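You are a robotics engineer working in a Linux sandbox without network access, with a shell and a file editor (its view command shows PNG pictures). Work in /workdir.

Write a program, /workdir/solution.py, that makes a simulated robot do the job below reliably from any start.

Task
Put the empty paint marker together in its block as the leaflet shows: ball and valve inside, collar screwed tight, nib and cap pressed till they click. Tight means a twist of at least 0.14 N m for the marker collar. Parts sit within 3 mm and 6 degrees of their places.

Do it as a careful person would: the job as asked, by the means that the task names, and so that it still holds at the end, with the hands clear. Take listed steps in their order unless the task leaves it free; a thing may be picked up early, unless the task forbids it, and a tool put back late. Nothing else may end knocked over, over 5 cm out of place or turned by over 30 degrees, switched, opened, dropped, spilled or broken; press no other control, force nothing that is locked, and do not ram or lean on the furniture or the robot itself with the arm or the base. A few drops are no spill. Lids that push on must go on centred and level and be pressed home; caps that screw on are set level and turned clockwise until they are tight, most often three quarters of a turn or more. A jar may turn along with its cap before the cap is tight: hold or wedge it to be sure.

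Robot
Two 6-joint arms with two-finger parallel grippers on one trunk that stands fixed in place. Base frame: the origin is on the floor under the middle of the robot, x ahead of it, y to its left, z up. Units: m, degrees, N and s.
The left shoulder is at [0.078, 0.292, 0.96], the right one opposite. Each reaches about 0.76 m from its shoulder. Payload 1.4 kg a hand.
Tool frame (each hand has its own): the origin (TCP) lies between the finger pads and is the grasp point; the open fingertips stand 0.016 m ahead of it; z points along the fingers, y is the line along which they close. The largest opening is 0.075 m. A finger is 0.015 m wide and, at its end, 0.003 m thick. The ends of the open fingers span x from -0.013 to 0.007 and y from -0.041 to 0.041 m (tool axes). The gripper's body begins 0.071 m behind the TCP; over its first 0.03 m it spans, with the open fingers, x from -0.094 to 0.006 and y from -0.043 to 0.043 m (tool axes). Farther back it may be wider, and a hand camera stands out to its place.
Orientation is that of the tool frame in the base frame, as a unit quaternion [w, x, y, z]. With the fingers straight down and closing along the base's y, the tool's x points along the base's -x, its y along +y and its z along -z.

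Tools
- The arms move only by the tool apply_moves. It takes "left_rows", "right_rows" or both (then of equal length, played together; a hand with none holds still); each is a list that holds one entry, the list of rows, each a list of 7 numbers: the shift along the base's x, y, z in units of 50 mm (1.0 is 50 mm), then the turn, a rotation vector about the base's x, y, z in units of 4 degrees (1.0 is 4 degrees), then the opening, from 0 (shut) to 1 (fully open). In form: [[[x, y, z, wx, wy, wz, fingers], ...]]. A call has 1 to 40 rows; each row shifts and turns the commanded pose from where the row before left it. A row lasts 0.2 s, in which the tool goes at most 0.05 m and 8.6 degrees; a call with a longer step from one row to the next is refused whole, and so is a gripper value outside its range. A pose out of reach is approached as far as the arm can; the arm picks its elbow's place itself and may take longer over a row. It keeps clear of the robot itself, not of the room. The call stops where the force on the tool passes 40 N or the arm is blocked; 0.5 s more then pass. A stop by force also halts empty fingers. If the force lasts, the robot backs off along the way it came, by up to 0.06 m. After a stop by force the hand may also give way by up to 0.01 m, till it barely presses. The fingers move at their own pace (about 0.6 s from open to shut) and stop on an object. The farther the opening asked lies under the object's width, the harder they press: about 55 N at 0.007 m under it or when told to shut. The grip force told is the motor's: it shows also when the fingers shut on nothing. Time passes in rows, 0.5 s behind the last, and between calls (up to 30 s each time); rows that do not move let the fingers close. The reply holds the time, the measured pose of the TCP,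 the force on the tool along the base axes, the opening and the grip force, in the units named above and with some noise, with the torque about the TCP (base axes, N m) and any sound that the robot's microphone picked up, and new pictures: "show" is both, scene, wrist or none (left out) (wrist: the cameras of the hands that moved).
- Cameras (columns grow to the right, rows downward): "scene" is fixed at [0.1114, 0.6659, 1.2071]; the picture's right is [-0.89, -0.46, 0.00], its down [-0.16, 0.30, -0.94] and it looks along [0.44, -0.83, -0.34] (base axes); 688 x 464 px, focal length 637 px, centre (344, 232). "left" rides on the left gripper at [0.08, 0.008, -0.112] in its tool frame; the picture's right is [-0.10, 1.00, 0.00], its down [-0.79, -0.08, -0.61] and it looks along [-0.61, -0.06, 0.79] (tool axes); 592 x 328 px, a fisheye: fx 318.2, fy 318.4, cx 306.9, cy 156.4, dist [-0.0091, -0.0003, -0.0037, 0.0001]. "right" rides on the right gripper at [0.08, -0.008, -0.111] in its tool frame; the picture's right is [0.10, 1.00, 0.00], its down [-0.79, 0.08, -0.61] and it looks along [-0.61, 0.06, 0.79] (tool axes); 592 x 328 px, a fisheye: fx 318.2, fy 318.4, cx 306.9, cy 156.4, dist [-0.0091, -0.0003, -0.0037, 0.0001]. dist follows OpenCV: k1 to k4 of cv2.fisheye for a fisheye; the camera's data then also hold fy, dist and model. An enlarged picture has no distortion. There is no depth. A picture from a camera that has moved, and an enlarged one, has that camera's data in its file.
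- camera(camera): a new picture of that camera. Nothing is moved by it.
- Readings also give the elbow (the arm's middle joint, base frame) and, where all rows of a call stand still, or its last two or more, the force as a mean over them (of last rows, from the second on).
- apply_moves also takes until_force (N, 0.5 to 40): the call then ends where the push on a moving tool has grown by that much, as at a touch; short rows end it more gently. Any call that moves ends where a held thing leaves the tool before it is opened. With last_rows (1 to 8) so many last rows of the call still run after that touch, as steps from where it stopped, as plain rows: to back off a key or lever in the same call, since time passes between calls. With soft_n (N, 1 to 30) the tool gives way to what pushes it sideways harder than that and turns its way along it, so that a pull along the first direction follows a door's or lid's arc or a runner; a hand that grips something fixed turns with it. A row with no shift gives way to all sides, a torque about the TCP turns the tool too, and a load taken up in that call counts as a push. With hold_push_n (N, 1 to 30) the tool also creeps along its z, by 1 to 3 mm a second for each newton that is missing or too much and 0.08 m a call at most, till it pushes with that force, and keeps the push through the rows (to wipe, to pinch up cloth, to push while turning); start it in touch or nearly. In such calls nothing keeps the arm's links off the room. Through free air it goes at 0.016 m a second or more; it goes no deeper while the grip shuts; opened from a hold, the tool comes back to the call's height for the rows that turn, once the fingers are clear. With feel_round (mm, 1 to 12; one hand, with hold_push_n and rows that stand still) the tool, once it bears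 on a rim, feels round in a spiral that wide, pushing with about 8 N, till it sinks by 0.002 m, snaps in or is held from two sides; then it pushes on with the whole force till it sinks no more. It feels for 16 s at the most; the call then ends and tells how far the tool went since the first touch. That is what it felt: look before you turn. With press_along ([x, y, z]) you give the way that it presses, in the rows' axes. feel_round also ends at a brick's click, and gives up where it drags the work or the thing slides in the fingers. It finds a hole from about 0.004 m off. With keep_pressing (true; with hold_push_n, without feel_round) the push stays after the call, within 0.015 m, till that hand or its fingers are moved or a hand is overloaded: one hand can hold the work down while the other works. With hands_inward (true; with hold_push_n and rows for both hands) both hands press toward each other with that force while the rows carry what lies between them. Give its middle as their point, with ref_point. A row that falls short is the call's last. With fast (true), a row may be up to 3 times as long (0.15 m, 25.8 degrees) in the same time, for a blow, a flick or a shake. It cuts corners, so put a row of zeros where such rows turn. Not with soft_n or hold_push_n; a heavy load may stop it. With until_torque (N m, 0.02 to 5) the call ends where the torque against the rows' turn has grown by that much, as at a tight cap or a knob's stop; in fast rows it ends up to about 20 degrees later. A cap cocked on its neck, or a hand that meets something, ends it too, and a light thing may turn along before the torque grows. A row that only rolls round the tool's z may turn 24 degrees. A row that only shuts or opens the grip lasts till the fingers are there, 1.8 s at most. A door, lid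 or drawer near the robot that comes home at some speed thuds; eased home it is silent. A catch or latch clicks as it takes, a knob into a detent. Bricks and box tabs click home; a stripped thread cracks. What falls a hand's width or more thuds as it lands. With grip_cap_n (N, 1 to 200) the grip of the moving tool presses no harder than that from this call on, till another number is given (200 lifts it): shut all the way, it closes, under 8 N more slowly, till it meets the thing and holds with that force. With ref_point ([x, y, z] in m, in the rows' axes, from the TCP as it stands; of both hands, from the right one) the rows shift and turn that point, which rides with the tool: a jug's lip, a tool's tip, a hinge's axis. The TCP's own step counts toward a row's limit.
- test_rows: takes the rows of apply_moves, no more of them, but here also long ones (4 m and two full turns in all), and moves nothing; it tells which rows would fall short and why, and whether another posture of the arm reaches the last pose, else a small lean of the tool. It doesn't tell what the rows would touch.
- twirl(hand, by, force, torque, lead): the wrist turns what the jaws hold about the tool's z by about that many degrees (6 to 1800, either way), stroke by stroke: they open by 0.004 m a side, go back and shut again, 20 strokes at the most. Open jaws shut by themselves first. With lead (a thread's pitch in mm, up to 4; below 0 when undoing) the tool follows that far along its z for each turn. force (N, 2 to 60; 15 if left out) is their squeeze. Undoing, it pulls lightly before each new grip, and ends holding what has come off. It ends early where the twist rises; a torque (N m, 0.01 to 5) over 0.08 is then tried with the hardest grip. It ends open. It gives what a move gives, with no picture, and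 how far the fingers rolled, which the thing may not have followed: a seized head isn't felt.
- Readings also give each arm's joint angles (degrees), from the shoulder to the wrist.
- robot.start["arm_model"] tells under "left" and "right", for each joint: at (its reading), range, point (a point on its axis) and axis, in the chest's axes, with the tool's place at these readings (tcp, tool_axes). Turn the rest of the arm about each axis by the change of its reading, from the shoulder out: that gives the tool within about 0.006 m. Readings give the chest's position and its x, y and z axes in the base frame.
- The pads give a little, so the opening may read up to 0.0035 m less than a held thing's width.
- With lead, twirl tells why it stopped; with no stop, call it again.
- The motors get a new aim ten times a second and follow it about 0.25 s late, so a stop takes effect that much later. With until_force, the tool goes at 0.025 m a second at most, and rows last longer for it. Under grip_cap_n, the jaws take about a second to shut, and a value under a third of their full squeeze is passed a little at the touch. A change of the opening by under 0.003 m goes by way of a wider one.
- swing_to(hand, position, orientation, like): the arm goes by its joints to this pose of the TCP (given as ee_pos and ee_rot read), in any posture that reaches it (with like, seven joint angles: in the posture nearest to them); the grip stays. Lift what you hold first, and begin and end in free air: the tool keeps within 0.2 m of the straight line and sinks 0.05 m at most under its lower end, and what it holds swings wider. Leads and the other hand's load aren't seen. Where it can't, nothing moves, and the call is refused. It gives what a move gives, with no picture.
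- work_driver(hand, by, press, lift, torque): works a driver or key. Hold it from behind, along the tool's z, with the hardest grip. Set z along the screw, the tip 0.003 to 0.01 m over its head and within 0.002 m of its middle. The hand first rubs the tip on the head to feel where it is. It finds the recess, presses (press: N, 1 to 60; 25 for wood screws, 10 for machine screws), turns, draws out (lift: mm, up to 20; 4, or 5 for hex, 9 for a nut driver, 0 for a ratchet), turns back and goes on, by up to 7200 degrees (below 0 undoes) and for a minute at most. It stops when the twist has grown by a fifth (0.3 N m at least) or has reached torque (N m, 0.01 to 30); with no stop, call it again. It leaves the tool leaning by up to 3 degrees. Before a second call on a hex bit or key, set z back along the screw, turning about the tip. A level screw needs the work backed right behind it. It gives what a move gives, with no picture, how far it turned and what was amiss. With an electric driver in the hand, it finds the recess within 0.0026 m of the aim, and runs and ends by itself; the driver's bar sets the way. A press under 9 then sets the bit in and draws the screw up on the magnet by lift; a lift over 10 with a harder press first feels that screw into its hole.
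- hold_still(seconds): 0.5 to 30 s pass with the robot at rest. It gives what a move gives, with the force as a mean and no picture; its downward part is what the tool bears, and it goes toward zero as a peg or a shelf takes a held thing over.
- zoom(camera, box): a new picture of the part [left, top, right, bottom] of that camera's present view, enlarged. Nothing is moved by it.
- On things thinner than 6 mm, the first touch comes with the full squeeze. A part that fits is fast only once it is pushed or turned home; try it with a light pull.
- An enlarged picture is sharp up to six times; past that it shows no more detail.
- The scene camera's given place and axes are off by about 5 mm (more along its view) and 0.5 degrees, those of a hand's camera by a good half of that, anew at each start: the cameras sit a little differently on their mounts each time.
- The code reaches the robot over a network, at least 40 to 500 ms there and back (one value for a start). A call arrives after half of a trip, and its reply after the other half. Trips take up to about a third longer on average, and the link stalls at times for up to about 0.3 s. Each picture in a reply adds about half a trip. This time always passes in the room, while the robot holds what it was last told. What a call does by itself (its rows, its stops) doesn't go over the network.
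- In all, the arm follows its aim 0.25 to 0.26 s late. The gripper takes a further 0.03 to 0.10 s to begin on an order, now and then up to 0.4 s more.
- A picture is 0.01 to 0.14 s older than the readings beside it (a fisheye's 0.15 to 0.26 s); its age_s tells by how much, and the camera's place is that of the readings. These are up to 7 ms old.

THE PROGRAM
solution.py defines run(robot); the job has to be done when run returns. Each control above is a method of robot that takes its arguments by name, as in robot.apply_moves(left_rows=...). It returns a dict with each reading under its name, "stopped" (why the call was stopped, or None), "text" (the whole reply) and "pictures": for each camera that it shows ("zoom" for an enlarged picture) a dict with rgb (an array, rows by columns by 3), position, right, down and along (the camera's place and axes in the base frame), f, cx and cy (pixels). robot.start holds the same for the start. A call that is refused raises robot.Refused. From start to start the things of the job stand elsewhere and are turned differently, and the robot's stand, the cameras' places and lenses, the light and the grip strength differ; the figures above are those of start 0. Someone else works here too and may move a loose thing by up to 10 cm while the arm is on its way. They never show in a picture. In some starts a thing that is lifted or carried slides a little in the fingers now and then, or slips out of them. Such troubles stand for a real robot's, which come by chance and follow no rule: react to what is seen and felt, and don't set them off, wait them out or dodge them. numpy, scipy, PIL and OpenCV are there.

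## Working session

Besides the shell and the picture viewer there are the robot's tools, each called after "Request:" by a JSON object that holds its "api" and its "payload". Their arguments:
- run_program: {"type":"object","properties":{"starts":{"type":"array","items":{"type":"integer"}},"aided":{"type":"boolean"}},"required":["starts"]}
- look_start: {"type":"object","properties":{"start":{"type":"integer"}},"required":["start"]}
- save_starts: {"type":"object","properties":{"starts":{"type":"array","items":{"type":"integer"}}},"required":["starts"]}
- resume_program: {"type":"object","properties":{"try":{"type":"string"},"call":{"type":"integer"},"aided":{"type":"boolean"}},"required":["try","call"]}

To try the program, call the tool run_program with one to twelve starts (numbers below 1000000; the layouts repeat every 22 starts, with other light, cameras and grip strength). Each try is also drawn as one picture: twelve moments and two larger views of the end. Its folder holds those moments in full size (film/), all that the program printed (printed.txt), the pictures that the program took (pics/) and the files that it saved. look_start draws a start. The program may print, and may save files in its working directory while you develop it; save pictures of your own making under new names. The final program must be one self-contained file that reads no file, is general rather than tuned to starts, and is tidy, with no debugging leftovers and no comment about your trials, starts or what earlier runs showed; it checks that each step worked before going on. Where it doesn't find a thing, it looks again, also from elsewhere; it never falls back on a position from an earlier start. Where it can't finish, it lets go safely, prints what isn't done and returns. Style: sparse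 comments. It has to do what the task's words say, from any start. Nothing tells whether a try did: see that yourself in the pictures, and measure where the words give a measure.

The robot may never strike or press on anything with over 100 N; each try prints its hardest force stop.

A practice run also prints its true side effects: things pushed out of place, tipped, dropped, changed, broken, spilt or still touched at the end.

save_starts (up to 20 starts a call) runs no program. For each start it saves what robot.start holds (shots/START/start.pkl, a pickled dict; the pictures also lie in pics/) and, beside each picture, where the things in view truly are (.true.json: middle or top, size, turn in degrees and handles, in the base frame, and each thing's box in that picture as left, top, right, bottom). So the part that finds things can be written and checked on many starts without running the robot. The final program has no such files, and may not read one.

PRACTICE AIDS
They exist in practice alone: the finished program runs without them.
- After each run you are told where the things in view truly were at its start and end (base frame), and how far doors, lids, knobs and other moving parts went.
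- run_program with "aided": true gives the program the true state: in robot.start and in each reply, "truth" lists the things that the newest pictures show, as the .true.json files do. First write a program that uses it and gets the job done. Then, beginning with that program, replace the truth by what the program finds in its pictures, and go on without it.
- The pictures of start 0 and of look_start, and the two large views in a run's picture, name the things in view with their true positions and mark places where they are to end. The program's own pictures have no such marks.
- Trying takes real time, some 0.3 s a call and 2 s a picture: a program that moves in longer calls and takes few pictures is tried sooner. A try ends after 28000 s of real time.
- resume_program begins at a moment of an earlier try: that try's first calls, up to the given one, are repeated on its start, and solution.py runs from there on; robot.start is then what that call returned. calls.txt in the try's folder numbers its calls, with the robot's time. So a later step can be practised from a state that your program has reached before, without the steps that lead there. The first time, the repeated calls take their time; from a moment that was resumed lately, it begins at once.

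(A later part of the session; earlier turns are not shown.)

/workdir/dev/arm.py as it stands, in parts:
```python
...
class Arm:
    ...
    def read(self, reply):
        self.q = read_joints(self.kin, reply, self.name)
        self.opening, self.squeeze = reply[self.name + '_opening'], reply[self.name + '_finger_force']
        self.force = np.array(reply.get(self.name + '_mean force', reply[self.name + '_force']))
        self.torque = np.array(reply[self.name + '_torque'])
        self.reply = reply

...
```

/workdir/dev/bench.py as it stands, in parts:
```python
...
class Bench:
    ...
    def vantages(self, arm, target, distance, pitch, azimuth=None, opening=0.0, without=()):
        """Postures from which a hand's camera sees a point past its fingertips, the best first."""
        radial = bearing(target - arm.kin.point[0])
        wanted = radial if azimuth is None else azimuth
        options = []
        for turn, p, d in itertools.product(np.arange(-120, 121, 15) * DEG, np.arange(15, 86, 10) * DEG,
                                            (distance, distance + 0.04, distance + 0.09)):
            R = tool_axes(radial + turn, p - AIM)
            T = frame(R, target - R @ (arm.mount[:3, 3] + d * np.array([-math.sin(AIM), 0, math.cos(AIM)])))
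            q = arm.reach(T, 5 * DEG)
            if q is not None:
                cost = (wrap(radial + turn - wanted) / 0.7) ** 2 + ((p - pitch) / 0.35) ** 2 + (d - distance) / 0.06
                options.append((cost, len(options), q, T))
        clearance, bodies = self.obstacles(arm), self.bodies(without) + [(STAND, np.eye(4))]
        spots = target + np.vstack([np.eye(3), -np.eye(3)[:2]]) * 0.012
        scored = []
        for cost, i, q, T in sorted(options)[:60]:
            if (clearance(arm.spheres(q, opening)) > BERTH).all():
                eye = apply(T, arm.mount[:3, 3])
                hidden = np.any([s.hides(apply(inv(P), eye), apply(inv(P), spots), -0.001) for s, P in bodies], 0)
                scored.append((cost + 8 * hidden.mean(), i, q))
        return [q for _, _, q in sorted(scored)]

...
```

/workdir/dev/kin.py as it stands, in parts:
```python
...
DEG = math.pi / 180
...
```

```bash
cd /workdir && cat dev/kin.py dev/vis.py dev/shapes.py dev/find.py
```

```text
import collections
import functools
import itertools
import math

import cv2
import numpy as np
from scipy.spatial import ConvexHull
from scipy.spatial.distance import cdist
from scipy.spatial.transform import Rotation

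UP = np.array([0.0, 0.0, 1.0])
DEG = math.pi / 180
MM = 0.001
FULL = 0.075
AIM = 21 * DEG


def unit(v):
    v = np.asarray(v, float)
    return v / (np.linalg.norm(v, axis=-1, keepdims=True) + 1e-12)


def rot(v):
    return cv2.Rodrigues(np.asarray(v, float))[0]


def rotvec(R):
    return Rotation.from_matrix(R).as_rotvec()


def frame(R=None, p=(0, 0, 0)):
    T = np.eye(4)
    if R is not None:
        T[:3, :3] = R
    T[:3, 3] = p
    return T


def inv(T):
    return frame(T[:3, :3].T, -T[:3, :3].T @ T[:3, 3])


def apply(T, pts):
    return np.asarray(pts, float) @ T[:3, :3].T + T[:3, 3]


def gap(A, B):
    """Shift and turn that lead from pose A to pose B."""
    return np.r_[B[:3, 3] - A[:3, 3], rotvec(B[:3, :3] @ A[:3, :3].T)]


def nudge(T, d):
    return frame(rot(d[3:]) @ T[:3, :3], T[:3, 3] + d[:3])


def shifted(T, d):
    return frame(None, d) @ T


class Kinematics:
    JOINTS = [0, 1, 3, 4, 5, 6]

    def __init__(self, model, chest):
        j = self.JOINTS
        self.at = np.radians(model['at'])[j]
        self.low, self.high = np.radians(model['range'])[j].T
        self.point = np.array(model['point'])[j] + chest
        self.axis = unit(np.array(model['axis'])[j])
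        u, _, vt = np.linalg.svd(np.array(model['tool_axes']).T)
        self.tool = frame(u @ vt, np.array(model['tcp']) + chest)
        p = self.point
        self.sense = np.sign(self.axis[0, 2])
        self.offset = np.linalg.norm((p[1] - p[0])[:2])
        self.upper, self.fore = np.linalg.norm(p[2] - p[1]), np.linalg.norm(p[3] - p[2])
        self.bend = math.acos((p[3] - p[2])[2] / self.fore) - self.at[1] - self.at[2]
        wrist = p[5] + self.axis[5] * ((p[4] - p[5]) @ self.axis[5])
        self.link = np.linalg.norm(wrist - p[3])
        self.wrist = apply(inv(self.tool), wrist)

    def links(self, q):
        T, out = np.eye(4), []
        for a, p, d in zip(self.axis, self.point, q - self.at):
            R = rot(a * d)
            T = T @ frame(R, p - R @ p)
            out.append(T)
        return np.array(out)

    def fk(self, q):
        return self.links(q)[-1] @ self.tool

    def chain(self, q):
        L = self.links(q)
        axes = np.einsum('nij,nj->ni', L[:, :3, :3], self.axis)
        points = np.einsum('nij,nj->ni', L[:, :3, :3], self.point) + L[:, :3, 3]
        return L[-1] @ self.tool, axes, points

    def jacobian(self, q):
        T, axes, points = self.chain(q)
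        return T, np.vstack([np.cross(axes, T[:3, 3] - points).T, axes.T])

    def rough_ik(self, T):
        w = apply(T, self.wrist)
        dx, dy = (w - self.point[0])[:2]
        yaw = math.atan2(dy, dx)
        R = rot(-yaw * UP) @ T[:3, :3]
        side = math.asin(np.clip(R[1, 2], -1, 1))
        pitch = math.atan2(R[0, 2], R[2, 2]) % (2 * math.pi)
        roll = math.atan2(R[1, 0], R[1, 1])
        r = math.hypot(dx, dy) - self.offset - self.link * math.sin(pitch)
        h = w[2] - self.point[1, 2] - self.link * math.cos(pitch)
        c = (r * r + h * h - self.upper ** 2 - self.fore ** 2) / (2 * self.upper * self.fore)
        if abs(c) >= 1:
            return None
        elbow = math.acos(c)
        q1 = math.atan2(r, h) - math.atan2(self.fore * math.sin(elbow), self.upper + self.fore * c)
        q2 = elbow - self.bend
        s = self.sense
        return np.array([s * yaw, q1, q2, pitch - q1 - q2, math.pi / 2 - s * side, s * roll])

    def ik(self, T, q=None):
        q = self.rough_ik(T) if q is None else q
        if q is None:
            return None
        for _ in range(3):
            now, J = self.jacobian(q)
            q = q + np.linalg.solve(J.T @ J + 1e-7 * np.eye(6), J.T @ gap(now, T))
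        return q


def read_pose(reply, hand):
    w, x, y, z = reply[hand + '_ee_rot']
    return frame(Rotation.from_quat([x, y, z, w]).as_matrix(), reply[hand + '_ee_pos'])


def read_joints(kin, reply, hand):
    """Joint angles, sharpened by the finer reading of the tool's pose."""
    q = np.radians(reply[hand + '_joint angles'])[kin.JOINTS]
    T, J = kin.jacobian(q)
    w = np.r_[[1 / 0.00012] * 3, [1 / (0.05 * DEG)] * 3]
    A = J * w[:, None]
    return q + np.linalg.solve(A.T @ A + np.eye(6) / (0.032 * DEG) ** 2, A.T @ (w * gap(T, read_pose(reply, hand))))


# ---------------------------------------------------------------- shapes and pictures

def half_spaces(points):
    planes = ConvexHull(points).equations
    return planes[np.unique(planes.round(5), axis=0, return_index=True)[1]]


def corners(lo, hi):
    return np.array(list(itertools.product(*zip(lo, hi))), float)


def circle(r, z, n=20, x=0.0, y=0.0):
    a = np.arange(n) * 2 * math.pi / n
    return np.c_[x + r * np.cos(a), y + r * np.sin(a), np.full(n, z)]


class Shape:
    """Convex pieces plus the edges that they show in a picture. Built in mm, kept in m."""

    def __init__(self):
        self.pieces, self.planes, self.lines, self.rings, self.flanks = [], [], [], [], []
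        self.radius = None

    def solid(self, points, creases=False):
        points = np.asarray(points, float) * MM
        planes = half_spaces(points)
        self.pieces.append(points)
        self.planes.append(planes)
        if creases:
            on = np.abs(points @ planes[:, :3].T + planes[:, 3]) < 2e-5
            for i, j in itertools.combinations(range(len(points)), 2):
                if (on[i] & on[j]).sum() >= 2:
                    self.lines.append(points[[i, j]])
        return self

    def box(self, lo, hi, creases=True):
        return self.solid(corners(lo, hi), creases)

    def path(self, *points):
        points = np.array(points, float) * MM
        self.lines += [points[i:i + 2] for i in range(len(points) - 1)]
        return self

    def oblong(self, x, y, z, dx, dy):
        return self.path(*[(x + i * dx / 2, y + j * dy / 2, z) for i, j in ((1, 1), (1, -1), (-1, -1), (-1, 1), (1, 1))])

    def ring(self, r, z, x=0.0, y=0.0):
        self.rings.append(np.array([r, z, x, y]) * MM)
        return self

    def lathe(self, *profile, rings=(0, -1)):
        self.solid(np.vstack([circle(r, z) for r, z in profile]))
        self.flanks += [np.array(a + b) * MM for a, b in zip(profile, profile[1:])]
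        for i in rings:
            self.ring(*profile[i])
        return self

    def sphere(self, r):
        self.radius = r * MM
        return self.solid(np.vstack([circle(r * math.cos(a), r + r * math.sin(a), 10) for a in np.linspace(-1.4, 1.4, 7)]))

    def points(self):
        return np.vstack(self.pieces)

    def contour(self, eye, step):
        """Points on the edges as seen from eye, their tangents and the number of the edge of each."""
        lines, runs = list(self.lines), []
        far, bearing = math.hypot(eye[0], eye[1]), math.atan2(eye[1], eye[0])
        for r0, z0, r1, z1 in self.flanks:
            c = (r0 + (r1 - r0) * (eye[2] - z0) / (z1 - z0)) / (far + 1e-9)
            if abs(c) < 1:
                for a in (bearing + math.acos(c), bearing - math.acos(c)):
                    lines.append(np.array([[r * math.cos(a), r * math.sin(a), z] for r, z in ((r0, z0), (r1, z1))]))
        for a, b in lines:
            length = math.dist(a, b)
            n = min(int(length / step + 0.4), 60)
            runs.append((a + (b - a) * ((np.arange(n) + 0.5) / max(n, 1))[:, None], np.tile((b - a) / length, (n, 1))))
        for r, z, x, y in self.rings:
            c = circle(1.0, 0.0, int(np.clip(2 * math.pi * r / step, 8, 90)))
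            runs.append((c * r + [x, y, z], c[:, [1, 0, 2]] * [-1, 1, 0]))
        if self.radius:
            ray = eye - self.radius * UP
            k = self.radius / np.linalg.norm(ray)
            ray = unit(ray)
            side = unit(np.cross(ray, [0.6, 0.8, -0.1]))
            c = circle(1.0, 0.0, int(np.clip(2 * math.pi * self.radius / step, 12, 60))) @ [side, np.cross(ray, side), ray]
            runs.append((self.radius * (UP + k * ray + math.sqrt(1 - k * k) * c), np.cross(ray, c)))
        ids = np.concatenate([np.full(len(p), i) for i, (p, _) in enumerate(runs)])
        return np.vstack([p for p, _ in runs]), np.vstack([t for _, t in runs]), ids

    def hides(self, eye, points, grow):
        hidden = np.zeros(len(points), bool)
        for planes in self.planes:
            start = planes[:, :3] @ eye + planes[:, 3] - grow
            rate = (points - eye) @ planes[:, :3].T
            t = -start / np.where(np.abs(rate) < 1e-12, 1e-12, rate)
            enter = np.where(rate < 0, t, 0.0).max(1, initial=0.0)
            hidden |= enter < np.where(rate >= 0, t, 1.0).min(1, initial=1.0)
        return hidden


class View:
    """An enlarged picture, its camera's pose and the parts of the robot that stand in it."""

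    def __init__(self, picture, pose, screens=()):
        self.rgb = picture['rgb']
        self.f, self.centre = picture['f'], np.array([picture['cx'], picture['cy']]) - 0.5
        self.size = np.array(self.rgb.shape[1::-1])
        self.soft = cv2.GaussianBlur(self.rgb.astype(np.float32), (0, 0), 0.8)
        self.pose = pose
        self.screens = [(shape, inv(pose) @ T, grow) for shape, T, grow in screens]

    def pixels(self, local):
        return local[..., :2] / np.maximum(local[..., 2:], 0.01) * self.f + self.centre

    def project(self, points):
        return self.pixels(apply(inv(self.pose), points))

    def scale(self, point):
        return self.f / max(apply(inv(self.pose), point)[2], 0.03)

    def inside(self, uv, margin=3):
        return ((uv > margin) & (uv < self.size - 1 - margin)).all(-1)

    def sample(self, image, uv):
        flat = np.float32(uv).reshape(-1, uv.shape[-2], 2)
        out = cv2.remap(image, flat, None, cv2.INTER_LINEAR, borderMode=cv2.BORDER_REPLICATE)
        return out.reshape(uv.shape[:-1] + image.shape[2:])

    def mask(self, bodies):
        """1 in the pixels that the bodies cover."""
        mask = np.zeros(self.size[::-1], np.float32)
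        for shape, T in bodies:
            for points in shape.pieces:
                local = apply(inv(self.pose) @ T, points)
                ahead = local[:, 2] > 0.02
                a, b = local[ahead, None], local[~ahead]
                cuts = a + (b - a) * (a[..., 2:] - 0.02) / (a[..., 2:] - b[:, 2:])
                if ahead.any():
                    uv = self.pixels(np.vstack([local[ahead], cuts.reshape(-1, 3)]))
                    cv2.fillConvexPoly(mask, cv2.convexHull(np.int32(uv.round())), 1)
        return mask

    def sees(self, points, bodies=()):
        seen = self.inside(self.project(points))
        screens = [(s, self.pose @ T, grow) for s, T, grow in self.screens]
        for shape, T, grow in screens + [(s, T, -0.00012) for s, T in bodies]:
            back = inv(T)
            seen[seen] = ~shape.hides(apply(back, self.pose[:3, 3]), apply(back, points[seen]), grow)
        return seen

    def outline(self, shape, T, others=(), step=7.0):
        """Visible edge points of a body (in its own frame), their pixels, normals and edge numbers."""
        points, tangents, ids = shape.contour(apply(inv(T), self.pose[:3, 3]), step / self.scale(T[:3, 3]))
        keep = self.sees(apply(T, points), [(shape, T)] + [b for b in others if b[0] is not shape])
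        points, tangents = points[keep], tangents[keep]
        uv = self.project(apply(T, points))
        along = unit(self.project(apply(T, points + 1e-4 * tangents)) - uv)
        return points, uv, along[:, ::-1] * [1, -1], ids[keep]

    def steps(self, uv, normals, reach):
        """Offsets and strengths of the clearest colour steps across each edge point."""
        s = np.arange(-reach - 2, reach + 3)
        line = uv[:, None] + normals[:, None] * s[:, None]
        along = normals[:, None, ::-1] * [1, -1]
        tone = sum(self.sample(self.soft, line + along * k) for k in (-3, -1.5, 0, 1.5, 3)) / 5
        g = np.sqrt(((tone[:, 2:] - tone[:, :-2]) ** 2).mean(-1)) / 2
        a, b, c = g[:, :-2], g[:, 1:-1], g[:, 2:]
        faint = 0.012 * (tone[:, 2:-2].mean(-1) + 45)
        nearby = cv2.dilate(g, np.ones((1, 9), np.uint8))[:, 1:-1]
        peak = np.where((b > a) & (b >= c) & (b > 0.3 * nearby), b * b / (b * b + faint ** 2), 0.0)
        peak *= self.inside(line[:, 2:-2], 1)
        offset = s[2:-2] + np.clip(0.5 * (a - c) / np.minimum(a - 2 * b + c, -1e-9), -0.5, 0.5)
        best = np.argsort(-peak, 1)[:, :5]
        return np.take_along_axis(offset, best, 1), np.take_along_axis(peak, best, 1) ** 2


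Fit = collections.namedtuple('Fit', 'x info support counts')


def fit_edges(terms, prior, reach, others=(), rounds=2, step=7.0):
    """Finds the parameters x that lay the edges on the pictures.

    terms: (view, shape, place), where place(x) is the body's pose; prior: spread of each parameter
    or their covariance; reach: how far (m) the edges may lie from where they are expected.
    """
    prior = np.asarray(prior, float)
    stiff = np.linalg.inv(prior) if prior.ndim == 2 else np.diag(prior ** -2.0)
    x, info = np.zeros(len(stiff)), np.zeros_like(stiff)
    support, counts = np.zeros(len(terms)), np.zeros(len(terms))
    for turn in range(rounds):
        rows = []
        for i, (view, shape, place) in enumerate(terms):
            T = place(x)
            mates = [(s, p(x)) for v, s, p in terms if v is view]
            points, uv, normals, ids = view.outline(shape, T, list(others) + mates, step)
            counts[i] = len(points)
            if len(points):
                span = int(np.clip(reach * view.scale(T[:3, 3]) / 3 ** turn, 3, 60))
                J = np.stack([((view.project(apply(place(x + d), points)) - uv) * normals).sum(1) / 1e-5
                              for d in np.eye(len(x)) * 1e-5], 1)
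                share = np.minimum(1.0, (8 / np.bincount(ids)[ids]) ** 0.5)
                rows.append((J, *view.steps(uv, normals, span), np.full(len(uv), span), share, np.full(len(uv), i)))
        if not rows:
            break
        J, offset, strength, span, share, term = map(np.concatenate, zip(*rows))
        dx = np.zeros(len(x))
        for k in np.r_[np.linspace(1, 0, 14), 0, 0]:
            sigma = (0.8 * (span / 1.6) ** k)[:, None]
            like = strength * np.exp(-0.5 * ((offset - (J @ dx)[:, None]) / sigma) ** 2)
            w = like / (like.sum(1, keepdims=True) + 0.15) * share[:, None] / sigma ** 2
            info = J.T @ (J * w.sum(1)[:, None])
            dx = np.linalg.solve(info + stiff, J.T @ (w * offset).sum(1) - stiff @ x)
        x = x + dx
        near = (np.sqrt(strength) * np.exp(-0.5 * ((offset - (J @ dx)[:, None]) / 1.3) ** 2)).max(1)
        support = np.bincount(term, near, len(terms)) / np.maximum(counts, 1)
    return Fit(x, info, support, counts)


BOARD = (Shape().box((-200, -65, -18), (200, 65, 0), False).oblong(0, 0, 0, 400, 130)
         .box((-26, -26, 0), (26, 26, 36), False).oblong(0, 0, 36, 51.9, 51.9)
         .box((-100, -32, 0), (-70, -8, 12), False).oblong(-85, -20, 12, 29.9, 23.9).oblong(-85, -20, 12, 16.3, 11.3)
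         .box((-174, 1, 0), (-146, 29, 8), False).oblong(-160, 15, 8, 27.9, 27.9).ring(7.7, 8, -160, 15)
         .solid(np.vstack([circle(8, z, 12, 85, -20) for z in (0, 1.4)])).ring(8.15, 1.4, 85, -20))
for _x, _y in itertools.product((-26, 26), repeat=2):
    BOARD.path((_x, _y, 2), (_x, _y, 35))
RING = Shape().solid(np.vstack([circle(8.5, z, 12, 85, -20) for z in (0, 1.4)]))
AROUND = Shape().box((-320, -190, -19), (320, 190, -18), False)
BARREL = (Shape().lathe((13, 36), (13, 46), (13, 81.9), (13, 89), rings=(1, 2))
          .lathe((9.6, 89), (9.6, 104), rings=(1,)))
STAND = (Shape().box((-60, -425, 800), (175, 425, 870), False)
         .solid(np.vstack([circle(35, z, 8, -20) for z in (870, 1500)])))
FINGER = ((16, -6, 2), (-9, -29, 6.5), (-36, -57, 18), (-51, -97, 24), (-68, -97, 24))


@functools.lru_cache(maxsize=None)
def hand_shape(opening):
    """The hand in its tool frame, at an opening in mm."""
    shape = Shape().box((-94, -43, -86), (6, 43, -66), False)
    shape.solid(np.vstack([circle(30, z, 10, -44) for z in (-86, -200)]))
    for side in (-1, 1):
        for levels in zip(FINGER, FINGER[1:]):
            shape.solid([(x, side * (opening / 2 + y), z)
                         for z, heel, thick in levels for x in (6, heel) for y in (0, thick)])
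    return shape


def finger_edges(opening):
    """The fingers' outline as the hand's own camera sees it, at an opening in mm."""
    shape = Shape()
    edges = (((6, 2.94, 14), (5.8, 6.76, -7)), ((6.2, 7.45, -12), (6, 20.5, -43)), ((-9, -0.4, 12), (-42.7, 1.5, -26)),
             ((4, 0, 16), (-4, 0, 16)))
    for side, edge in itertools.product((-1, 1), edges[:4 if opening > 20 else 2]):
        shape.path(*[(x, side * (opening / 2 + y), z) for x, y, z in edge])
    return shape


def leaflet_shape():
    """The stand in the frame of its printed face, with the sheet's edges and rules."""
    foot = np.array([(x, y, z) for x in (-210, 210) for y, z in ((-3, -5.2), (148.5, 257.2), (154, 255), (196, -5.2))])
    shape = Shape().solid(foot @ LEAN[:3, :3]).oblong(0, 148.5, 0, 420, 297).ring(45, 0, *DISC[:2] / MM)
    for x in (-101, 0, 101):
        shape.path((x, 9, 0), (x, 268, 0))
    return shape.path((-202, 138, 0), (202, 138, 0))


LEAN = frame(rot([60 * DEG, 0, 0]), (0, 0, 0.0052))
DISC = np.array([0.152, 0.064, 0.0])
LEAFLET = leaflet_shape()
BEADS = unit([p for p in itertools.product((-1, 0, 1), repeat=3) if np.abs(p).sum() in (1, 3)]) * 1.1


class Part:
    """A loose part: origin in its foot, z up as it sits in the marker. Figures in mm and degrees."""

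    def __init__(self, name, shape, waist, lean, entry, seat, hover=12, base=None):
        self.name, self.shape, self.base = name, shape, base
        self.length = shape.points[:, 2].max()
        self.middle = self.length / 2 * UP
        self.waist, self.lean = waist * MM, lean * DEG
        self.entry, self.seat, self.hover = entry * MM, seat * MM, hover * MM


BALL = Part('ball', Shape().sphere(5.5), waist=5.5, lean=0, entry=104, seat=2)
VALVE = Part('valve', Shape().lathe((4.8, 0), (7.1, 4), (7.1, 22), rings=(0, 1)).lathe((9.6, 22), (9.6, 24))
             .lathe((6, 24), (6, 33), rings=(1,)).lathe((3.5, 33), (3.5, 34.5)),
             waist=23, lean=82, entry=104, seat=82)
COLLAR = Part('collar', Shape().lathe((13.1, 0), (13.5, 1), (13.5, 19), (13, 20.1), rings=(0, 2, 3)).ring(10.4, 0)
              .lathe((11.3, 20.1), (10.87, 45)),
              waist=33, lean=95, entry=106, seat=91)
NIB = Part('nib', Shape().solid([(i * x, j * y, z) for x, y, z in ((6, 3.5, 0), (7.5, 5, 1.5), (7.5, 5, 31), (7.5, 3.6, 34))
                                 for i in (-1, 1) for j in (-1, 1)], creases=True),
           waist=29.5, lean=90, entry=45, seat=29.2, base=COLLAR)
CAP = Part('cap', Shape().lathe((13.8, 0), (13.72, 45.5), (12.6, 48)).ring(11.8, 0),
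           waist=33, lean=90, entry=45, seat=20, hover=28, base=COLLAR)
PARTS = BALL, VALVE, COLLAR, NIB, CAP
SLOT = Shape().oblong(0, 0, 45, 15.8, 10.8)


# ---------------------------------------------------------------- finding the board and the leaflet

def hues(view):
    """Redness, yellowness and brightness of each pixel, against the grey that fills most of a picture."""
    log = np.log(view.soft + 12)
    red, yellow = log[..., 0] - log[..., 1], log[..., 1] - log[..., 2]
    bright = view.soft.mean(-1)
    grey = (np.abs(red) + np.abs(yellow) < 0.22) & (bright > 50)
    if grey.mean() > 0.03:
        red, yellow = red - np.median(red[grey]), yellow - np.median(yellow[grey])
    return red, yellow, bright


def level(x, y, z, yaw):
    return frame(rot(yaw * UP), (x, y, z))


def lattice(half, step):
    steps = np.arange(-half, half + step / 2, step)
    return np.array([(x, y, 0) for x in steps for y in steps])


def refine(views, shape, T, prior, reaches, others=(), step=7.0):
    for reach in reaches:
        fit = fit_edges([(v, shape, functools.partial(nudge, T)) for v in views], prior, reach, others, step=step)
        T = nudge(T, fit.x)
    return T, fit


def mean_support(fit):
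    return float(fit.support @ fit.counts / (fit.counts.sum() + 10))


def locate_board(view, heights, expected=None):
    """The board's pose as this view has it, and how well its edges agree."""
    red, yellow, bright = hues(view)
    wood = (red > 0.1) & (yellow > 0.22) & (red < yellow)
    vote = np.float32(wood) - np.float32((yellow < 0.15) & (bright > 55))
    cell, half = 0.006, 42
    grid = np.stack(np.meshgrid(np.arange(0, 1.0, cell), np.arange(-0.65, 0.65, cell), [0.0], indexing='ij'), -1)[:, :, 0]
    stamp = np.stack(np.meshgrid(*[np.arange(-half, half + 1) * cell] * 2, [0.0], indexing='ij'), -1)[:, :, 0]
    stamps = []
    for yaw in np.arange(0, 180, 3) * DEG:
        out = (np.abs(stamp @ rot(yaw * UP))[..., :2] - [0.205, 0.07]).max(-1)
        stamps.append((yaw, np.float32(out < 0) - np.float32((out > 0) & (out < 0.04))))
    guesses = []
    for z in heights:
        uv = view.project(grid + (z - 0.009) * UP)
        plan = view.sample(vote, uv) * view.inside(uv)
        matches = [(cv2.minMaxLoc(cv2.matchTemplate(plan, s, cv2.TM_CCORR))[1::2], yaw) for yaw, s in stamps]
        (score, (j, i)), yaw = max(matches)
        guesses.append((score, *grid[i + half, j + half, :2], z, yaw))
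    best = None, 0.0
    for _, x, y, z, yaw in sorted(guesses)[-3:]:
        for turn, slide in itertools.product((0, math.pi), (0, -0.02, 0.02)):
            if expected is not None and math.cos(yaw + turn - expected) < 0.9:
                continue
            T = level(x, y, z, yaw + turn) @ frame(None, (slide, 0, 0))
            T, fit = refine([view], BOARD, T, [0.02] * 3 + [0.04] * 3, (0.02, 0.008), [(BARREL, T)])
            if mean_support(fit) > best[1] and fit.counts[0] > 40:
                best = T, mean_support(fit)
    return best


def locate_leaflet(view, table, others):
    """The leaflet's pose, found from the orange disc on it, and how well its edges agree."""
    red, yellow, bright = hues(view)
    free = 1 - view.mask([(s, view.pose @ T) for s, T, _ in view.screens] + others)
    orange = np.float32((red > 0.4) & (red > yellow))
    paper = np.float32(bright * (np.abs(yellow) < 0.12)) / 255
    maps = np.dstack([(orange - 0.5) * free, paper * free, free])
    across = np.linspace(-0.2, 0.2, 21)
    probes = (np.vstack([circle(r, 0, 12) for r in (0.02, 0.038)]) + DISC, circle(0.056, 0) + DISC,
              np.array([(x, y, 0) for x in across for y in (0.015, 0.04, 0.135, 0.2)]),
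              np.array([(x, y, 0) for x in across for y in (-0.015, -0.035)]))
    _, _, stats, middles = cv2.connectedComponentsWithStats(np.uint8(orange))
    guesses = []
    for i in 1 + np.argsort(-stats[1:, cv2.CC_STAT_AREA])[:3]:
        ray = view.pose[:3, :3] @ np.r_[(middles[i] - view.centre) / view.f, 1]
        disc = view.pose[:3, 3] + ray * (table + apply(LEAN, DISC)[2] - view.pose[2, 3]) / min(ray[2], -0.05)
        discs = disc + lattice(0.06, 0.01)
        for yaw in np.arange(0, 360, 4) * DEG:
            R = rot(yaw * UP) @ LEAN[:3, :3]
            if R[:, 2] @ ray < 0:
                inner, outer, on, off = (view.sample(maps, view.project(discs[:, None] + (p - DISC) @ R.T)).mean(1)
                                         for p in probes)
                score = inner[:, 0] - outer[:, 0] + on[:, 1] / (on[:, 2] + 0.05) - off[:, 1] / (off[:, 2] + 0.05)
                guesses.append((score.max(), yaw, frame(R, discs[score.argmax()] - R @ DISC)))
    best = None, 0.0
    for _, _, T in sorted(guesses, key=lambda g: -g[0])[:14]:
        T, fit = refine([view], LEAFLET, T, [0.02, 0.02, 0.001, 0.003, 0.003, 0.08], (0.02, 0.008), others)
        if mean_support(fit) > best[1] and fit.counts[0] > 60:
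            best = T, mean_support(fit)
    return best
```

View /workdir/start0/pics/000_scene.png

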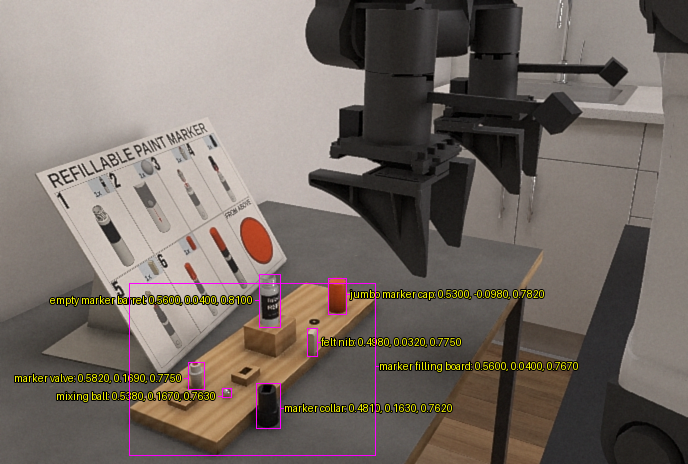

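```bash
cd /workdir && ls runs | tail -8; ls runs/027_start5* | head -30; grep -n -E "^(####|TROUBLE|FAILED|DONE|REPLY|CHECK|TRUE)" runs/027_start5*/log.txt | cut -c1-220 | head -60
```

```text
026_start34
026_start35
026_start37
026_start38
027_start0
027_start10
027_start16
027_start5
calls.txt
ck_1.pkl
ck_2.pkl
ck_3.pkl
ck_4.pkl
f001_recheck.jpg
f002_recheck.jpg
f003_ball.jpg
f004_ball.jpg
f005_ball.jpg
f006_recheck.jpg
f007_recheck.jpg
f008_ball.jpg
f009_ball.jpg
f010_ball.jpg
f011_recheck.jpg
f012_recheck.jpg
f013_valve.jpg
f014_valve.jpg
f015_valve.jpg
f016_valve.jpg
f017_recheck.jpg
f018_recheck.jpg
f019_recheck.jpg
f020_recheck.jpg
f021_collar.jpg
f022_collar.jpg
f023_collar.jpg
film
film.png
1:#### find the things cpu 0
10:TRUE {'barrel': ([0, 0, 52], -135.0, 0)}
11:CHECKPOINT 1 54
12:#### put the ball in place cpu 22
36:TROUBLE the right hand does not get to its place ['attempt', 'put_in', 'aim', 'settle']
59:REPLY 326.4 ['heard: thud']
60:TRUE {'ball': ([1, 1, 8], -28.0, 28), 'barrel': ([0, 0, 52], -135.0, 0)}
61:CHECKPOINT 2 218
62:#### put the valve in place cpu 37
95:TRUE {'valve': ([0, 0, 99], -41.0, 0), 'barrel': ([0, 0, 52], -135.0, 0)}
96:CHECKPOINT 3 285
97:#### put the collar in place cpu 42
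142:TRUE {'collar': ([1, 0, 120], 107.0, 0), 'barrel': ([1, 0, 52], -135.0, 0)}
143:CHECKPOINT 4 377
144:#### screw the collar tight cpu 56
148:TROUBLE no clear way for the left arm ['attempt', 'screw', 'go', 'travel']
152:TROUBLE no clear way for the left arm ['attempt', 'screw', 'go', 'travel']
156:TROUBLE no clear way for the left arm ['attempt', 'screw', 'go', 'travel']
160:TROUBLE no clear way for the left arm ['attempt', 'screw', 'go', 'travel']
164:TROUBLE no clear way for the left arm ['attempt', 'screw', 'go', 'travel']
165:TRUE {'collar': ([1, 0, 120], 107.0, 0), 'barrel': ([1, 0, 52], -135.0, 0)}
166:FAILED screw the collar tight
```

```bash
cd /workdir && for s in 5 0 10 16; do echo == $s; sed -n '/put the ball/,/put the valve/p' runs/027_start$s/log.txt | grep -E "^(fit.*ball|aimed|gripped|pick|settled|TRUE)" | cut -c1-170; done
```

```text
== 5
pick ball right [-0.26  0.   -0.97  0.02] (0.010984934448335015, 0.026984934448335017, array([-0.01, -0.  ,  0.06]))
gripped ball 0.0093 32.7
fit 3 ball [ 1.21  0.62 -0.94 -0.    0.   -0.  ] [0.97 0.   0.  ] [9. 0. 0.]
fit 4 ball [  1.65   1.13   0.47  11.06 -18.88  -0.1 ] [0.95 0.71 0.3 ] [9. 3. 3.]
aimed [-1.76  0.54  2.09]
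settled 15 [ -0.36   0.34  -0.09 -24.03  36.65   1.72]
fit 5 ball [ 1.23  0.36 -0.34  4.99 -8.6   0.  ] [0.93 0.92 0.  ] [9. 3. 0.]
aimed [-1.3   1.18  1.66]
settled 23 [ -44.38  -25.22    7.17 -176.72  299.29    3.47]
pick ball right [-0.26  0.   -0.97  0.02] (0.010984938224297861, 0.02698493822429786, array([-0.01, -0.  ,  0.06]))
gripped ball 0.0099 9.6
fit 8 ball [ -0.23  -0.89  -0.76 -10.99  18.93   0.06] [0.94 0.   0.41] [12.  0.  1.]
settled 8 [  0.47   0.04   0.23   2.43 -11.76  -0.57]
fit 9 ball [-1.95 -1.31  0.87 -5.04  8.58  0.08] [0.92 0.   0.67] [12.  0.  3.]
aimed [ 2.12 -0.34  3.4 ]
settled 17 [  0.11  -0.12  -0.4   19.31 -51.71  -3.01]
fit 10 ball [-0.78 -0.19  0.05 -5.05  8.57  0.11] [0.9  0.   0.93] [12.  0.  4.]
aimed [ 0.22 -0.48  3.17]
TRUE {'ball': ([1, 1, 8], -28.0, 28), 'barrel': ([0, 0, 52], -135.0, 0)}
== 0
pick ball left [-0.57 -0.   -0.82  0.02] (0.01046186487128035, 0.026461864871280348, array([-0.02, -0.  ,  0.06]))
settled 12 [-0.06  0.95 -1.17  2.3  -0.58  0.22]
gripped ball 0.0095 17.9
fit 3 ball [-0.29 -1.26  1.08  0.   -0.    0.  ] [0.96 0.   0.83] [12.  0.  3.]
settled 12 [-0.14  0.21  1.26 -9.22  0.25 -3.59]
fit 4 ball [-1.06  1.41 -1.35 -0.   -0.   -0.  ] [0.94 0.95 0.75] [11.  4.  5.]
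aimed [-1.96 -1.21 -0.78]
fit 5 ball [-2.45 -0.35  0.48 11.09 18.87 -0.24] [0.94 0.97 0.83] [13.  5.  5.]
aimed [ 0.56 -3.29  1.71]
settled 18 [ -0.25  -0.28  -0.54 -38.73 -35.26 -22.53]
fit 6 ball [-0.16  1.08  0.66  4.85  8.68  0.1 ] [0.94 0.   0.97] [11.  0.  4.]
aimed [-0.62  0.32  3.65]
TRUE {'ball': ([1, 0, 8], -136.0, 20), 'barrel': ([0, 0, 52], -87.0, 0)}
== 10
pick ball right [-0.26 -0.   -0.97  0.02] (0.010984900666018068, 0.026984900666018066, array([-0.01, -0.  ,  0.06]))
gripped ball 0.0098 9.9
fit 3 ball [ 0.55  1.08 -0.72 -0.    0.   -0.  ] [0.89 0.   0.63] [11.  0.  7.]
fit 4 ball [ 0.61  0.35 -0.62 -0.    0.   -0.  ] [0.94 0.53 0.95] [11.  5.  4.]
aimed [-0.71  0.12  1.56]
TRUE {'ball': ([0, 0, 8], 115.0, 12), 'barrel': ([0, 0, 52], -135.0, 0)}
== 16
pick ball left [-0.57 -0.   -0.82  0.02] (0.01046176698301927, 0.026461766983019268, array([-0.02, -0.  ,  0.06]))
gripped ball 0.0097 20.9
fit 3 ball [ 0.47  1.12 -0.36 -0.    0.    0.  ] [0.93 0.79 0.  ] [12.  3.  0.]
fit 4 ball [ 0.84 -0.85 -0.83 10.92 18.97 -0.17] [0.92 0.3  0.  ] [12.  8.  0.]
aimed [0.94 0.92 1.99]
settled 11 [ -0.2   -0.03  -0.98  16.6  -24.5   20.3 ]
fit 5 ball [-2.16  1.62  0.48 -5.12 -8.53  0.29] [0.78 0.98 0.  ] [11.  2.  0.]
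aimed [-1.3  -2.3   4.37]
settled 10 [ 0.33 -0.15 -0.74 24.43 12.48 16.04]
fit 6 ball [ 1.2  -0.62 -0.16 -5.07 -8.56  0.18] [0.88 0.97 0.  ] [12.  1.  0.]
aimed [-0.14  0.93  2.43]
TRUE {'ball': ([0, 0, 8], -143.0, 13), 'barrel': ([0, 0, 52], -90.0, 0)}
```

```bash
cd /workdir && cat dev/show.py; python -c "
import cv2,glob,numpy as np
fs=[sorted(glob.glob(f'runs/027_start{s}/f*_ball.jpg'))[-1] for s in (5,0,10,16)]
im=np.vstack([cv2.resize(cv2.imread(f),None,fx=.6,fy=.6) for f in fs]); cv2.imwrite('dev/m1.png',im)"
```

```text
import sys,glob,cv2,numpy as np
sys.path.insert(0,'dev'); from mont import montage
d=glob.glob('runs/'+sys.argv[1]+'*')[0] if not sys.argv[1].count('_') else 'runs/'+sys.argv[1]
P=sorted(glob.glob(d+'/pics/*.png')); ims=[];lab=[]
import json
for k in sys.argv[3:]:
    if k[0]=='f':
        f=glob.glob(d+'/f%03d_*.jpg'%int(k[1:]))[0]; im=cv2.imread(f)[...,::-1]
        for i in range(0,im.shape[1],592): ims.append(im[:,i:i+592]); lab.append(f.split('/')[-1])
    elif k[0]=='m':
        f=sorted(glob.glob(d+'/film/*'))[int(k[1:])]; ims.append(cv2.imread(f)[...,::-1]); lab.append(f.split('/')[-1])
    else:
        f=P[int(k)]; im=cv2.imread(f)[...,::-1]; im=(255*(im/255.)**.7).astype(np.uint8)
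        if json.load(open(f[:-3]+'json'))['down'][2]>0: im=im[::-1,::-1]
        ims.append(im); lab.append(f.split('/')[-1])
S=int(sys.argv[2]); ims=[cv2.resize(np.ascontiguousarray(i),None,fx=S/max(i.shape),fy=S/max(i.shape),interpolation=cv2.INTER_AREA) for i in ims]
montage(ims,min(len(ims),1600//S),'dev/m1.png',1,lab)
```

View /workdir/dev/m1.png

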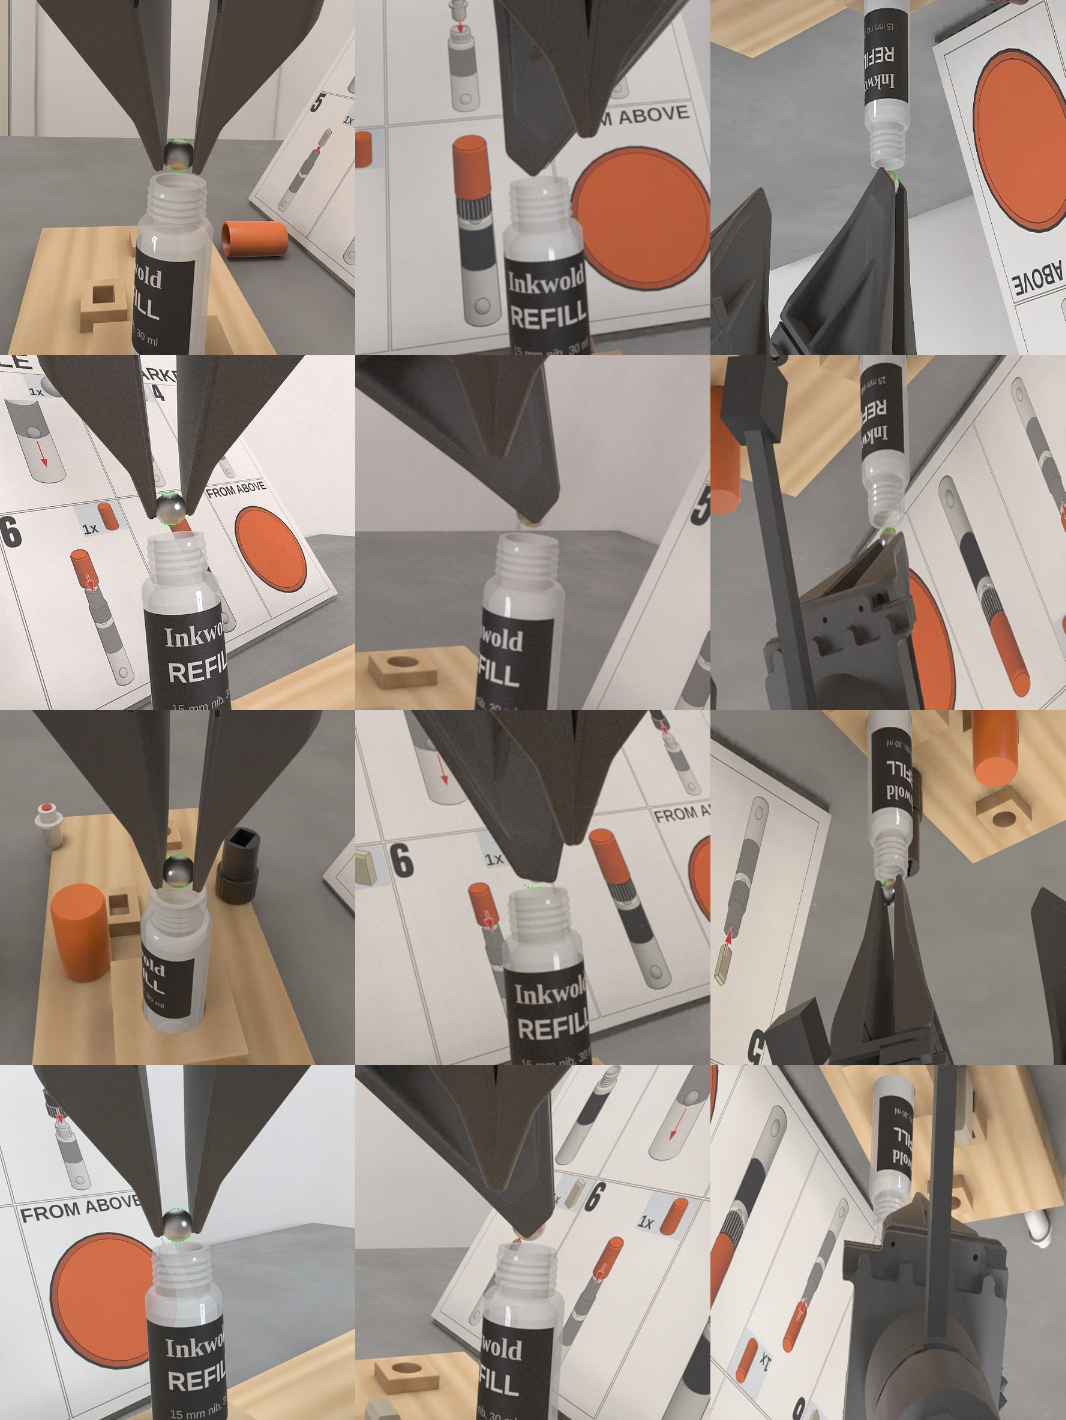

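```bash
cd /workdir && python - <<'E'
import re
p='dev/bench.py'; s=open(p).read()
s=s.replace("""        for turn, p, d in itertools.product(np.arange(-120, 121, 15) * DEG, np.arange(15, 86, 10) * DEG,
                                            (distance, distance + 0.04, distance + 0.09)):""","""        pitches = np.arange(15, 86, 10) * DEG if pitch else [0.0]
        for turn, p, d in itertools.product(np.arange(-120, 121, 15) * DEG, pitches, distance + np.array([0, 0.04, 0.09])):""")
open(p,'w').write(s)
E
cat dev/t16.py; cat dev/t5.py | head -40; ls /tmp/w | head -30; cat dev/par.sh; grep CHECKPOINT runs/027_start{0,16}/log.txt | head -20
```

```text
exec(open('/workdir/dev/t5.py').read())
Arm.shunned=[]
dv.trace=lambda k,*a: k=='note' and line.append(f'tw{a[1]:.1f}')
for s in range(int(sys.argv[1]),22,2):
    b=restore(f'/tmp/w/ck_L{s}.pkl',None); P=Planner(b); barrel=b.barrel; line=[]
    for p in PARTS[:3]: b.places.pop(p); b.fitted[p]=level(0,0,p.seat+.007*(p is COLLAR),0)
    h,g,tu,tilt,a,c=P.twist(); t=time.time()
    T=b.barrel@g; B=shifted(T,-.035*T[:3,2]); q=h.joints(B,h.reach(B,0)); r1=b.route(h,q,.042); h.q=h.joints(T,q); h.opening=.025
    B=barrel@holding(TURN_AT+.03,a,tilt,TIPS); q=tu.reach(B,0); r2=q is not None and b.route(tu,tu.joints(B,q),TURN_GAPE)
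    print(s,line,h.name,'hold tilt',round(math.degrees(math.atan2(-g[2,0],-g[2,2]))),(h.q/DEG).round(),'turn',round(tilt/DEG),round((a-c)/DEG),'routes',r1 and len(r1),r2 and len(r2),q is not None and (b.obstacles(tu)(tu.spheres(q,TURN_GAPE))*1000).round(),int(time.time()-t))
import sys,os;sys.path.insert(0,'/workdir/dev'); os.makedirs('/tmp/w',exist_ok=True); os.chdir('/tmp/w')
import dv;globals().update(dv.load(*os.environ.get('LIB','kin vis shapes find parts arm bench survey plan job dbg').split()))
dv.say=print
def survey(s):
    b,views,seen=restore(glob.glob(f'/workdir/runs/02[45]_start{s}/ck_survey.pkl')[0],None)
    for v in views: v.soft=cv2.GaussianBlur(v.rgb.astype(np.float32),(0,0),0.8)
    B=(seen.get('board') or seen['barrel'])[0]; W=b.board@inv(level(*B['centre'][:2],.758,B['yaw']*DEG)); tr={}
    for p in PARTS:
        if p.name in seen:
            t=seen[p.name][-1]; tr[p]=dict(c=apply(W,t['centre']),tilt=t['tilt'],yaw=t['yaw']*DEG+bearing(W[:,0]),moved=t['centre']!=seen[p.name][0]['centre'])
    return b,views,tr
def close(s):
    b,out,seen=restore(glob.glob(f'/workdir/runs/026_start{s}/ck_close.pkl')[0],None)
    for v in sum(out.values(),[]): v.soft=cv2.GaussianBlur(v.rgb.astype(np.float32),(0,0),0.8); v.tints=tints(v,b.board,b.bodies([BOARD,*PARTS]))
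    B=(seen.get('board') or seen['barrel'])[0]; W=b.board@inv(level(*B['centre'][:2],.758,B['yaw']*DEG)); tr={}
    for p in PARTS:
        if p.name in seen:
            t=seen[p.name][-1]; tr[p]=dict(c=apply(W,t['centre']),tilt=t['tilt'],yaw=t['yaw']*DEG+bearing(W[:,0]),raw=t)
    return b,out,tr
ck_L0.pkl
ck_L1.pkl
ck_L10.pkl
ck_L11.pkl
ck_L12.pkl
ck_L13.pkl
ck_L14.pkl
ck_L15.pkl
ck_L16.pkl
ck_L17.pkl
ck_L18.pkl
ck_L19.pkl
ck_L2.pkl
ck_L20.pkl
ck_L21.pkl
ck_L3.pkl
ck_L4.pkl
ck_L5.pkl
ck_L6.pkl
ck_L7.pkl
ck_L8.pkl
ck_L9.pkl
log.txt
#!/bin/bash
export OMP_NUM_THREADS=1 OPENBLAS_NUM_THREADS=1
f=$1; shift
python $f 0 "$@" > /tmp/o0 2>&1 & python $f 1 "$@" >/tmp/o1 2>&1; wait; cat /tmp/o0 /tmp/o1
runs/027_start0/log.txt:CHECKPOINT 1 54
runs/027_start0/log.txt:CHECKPOINT 2 150
runs/027_start0/log.txt:CHECKPOINT 3 240
runs/027_start0/log.txt:CHECKPOINT 4 298
runs/027_start0/log.txt:CHECKPOINT 5 485
runs/027_start0/log.txt:CHECKPOINT 6 559
runs/027_start0/log.txt:CHECKPOINT 7 582
runs/027_start0/log.txt:CHECKPOINT 8 651
runs/027_start0/log.txt:CHECKPOINT 9 674
runs/027_start16/log.txt:CHECKPOINT 1 61
runs/027_start16/log.txt:CHECKPOINT 2 135
runs/027_start16/log.txt:CHECKPOINT 3 196
runs/027_start16/log.txt:CHECKPOINT 4 250
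runs/027_start16/log.txt:CHECKPOINT 5 385
runs/027_start16/log.txt:CHECKPOINT 6 448
runs/027_start16/log.txt:CHECKPOINT 7 470
runs/027_start16/log.txt:CHECKPOINT 8 533
runs/027_start16/log.txt:CHECKPOINT 9 560
```

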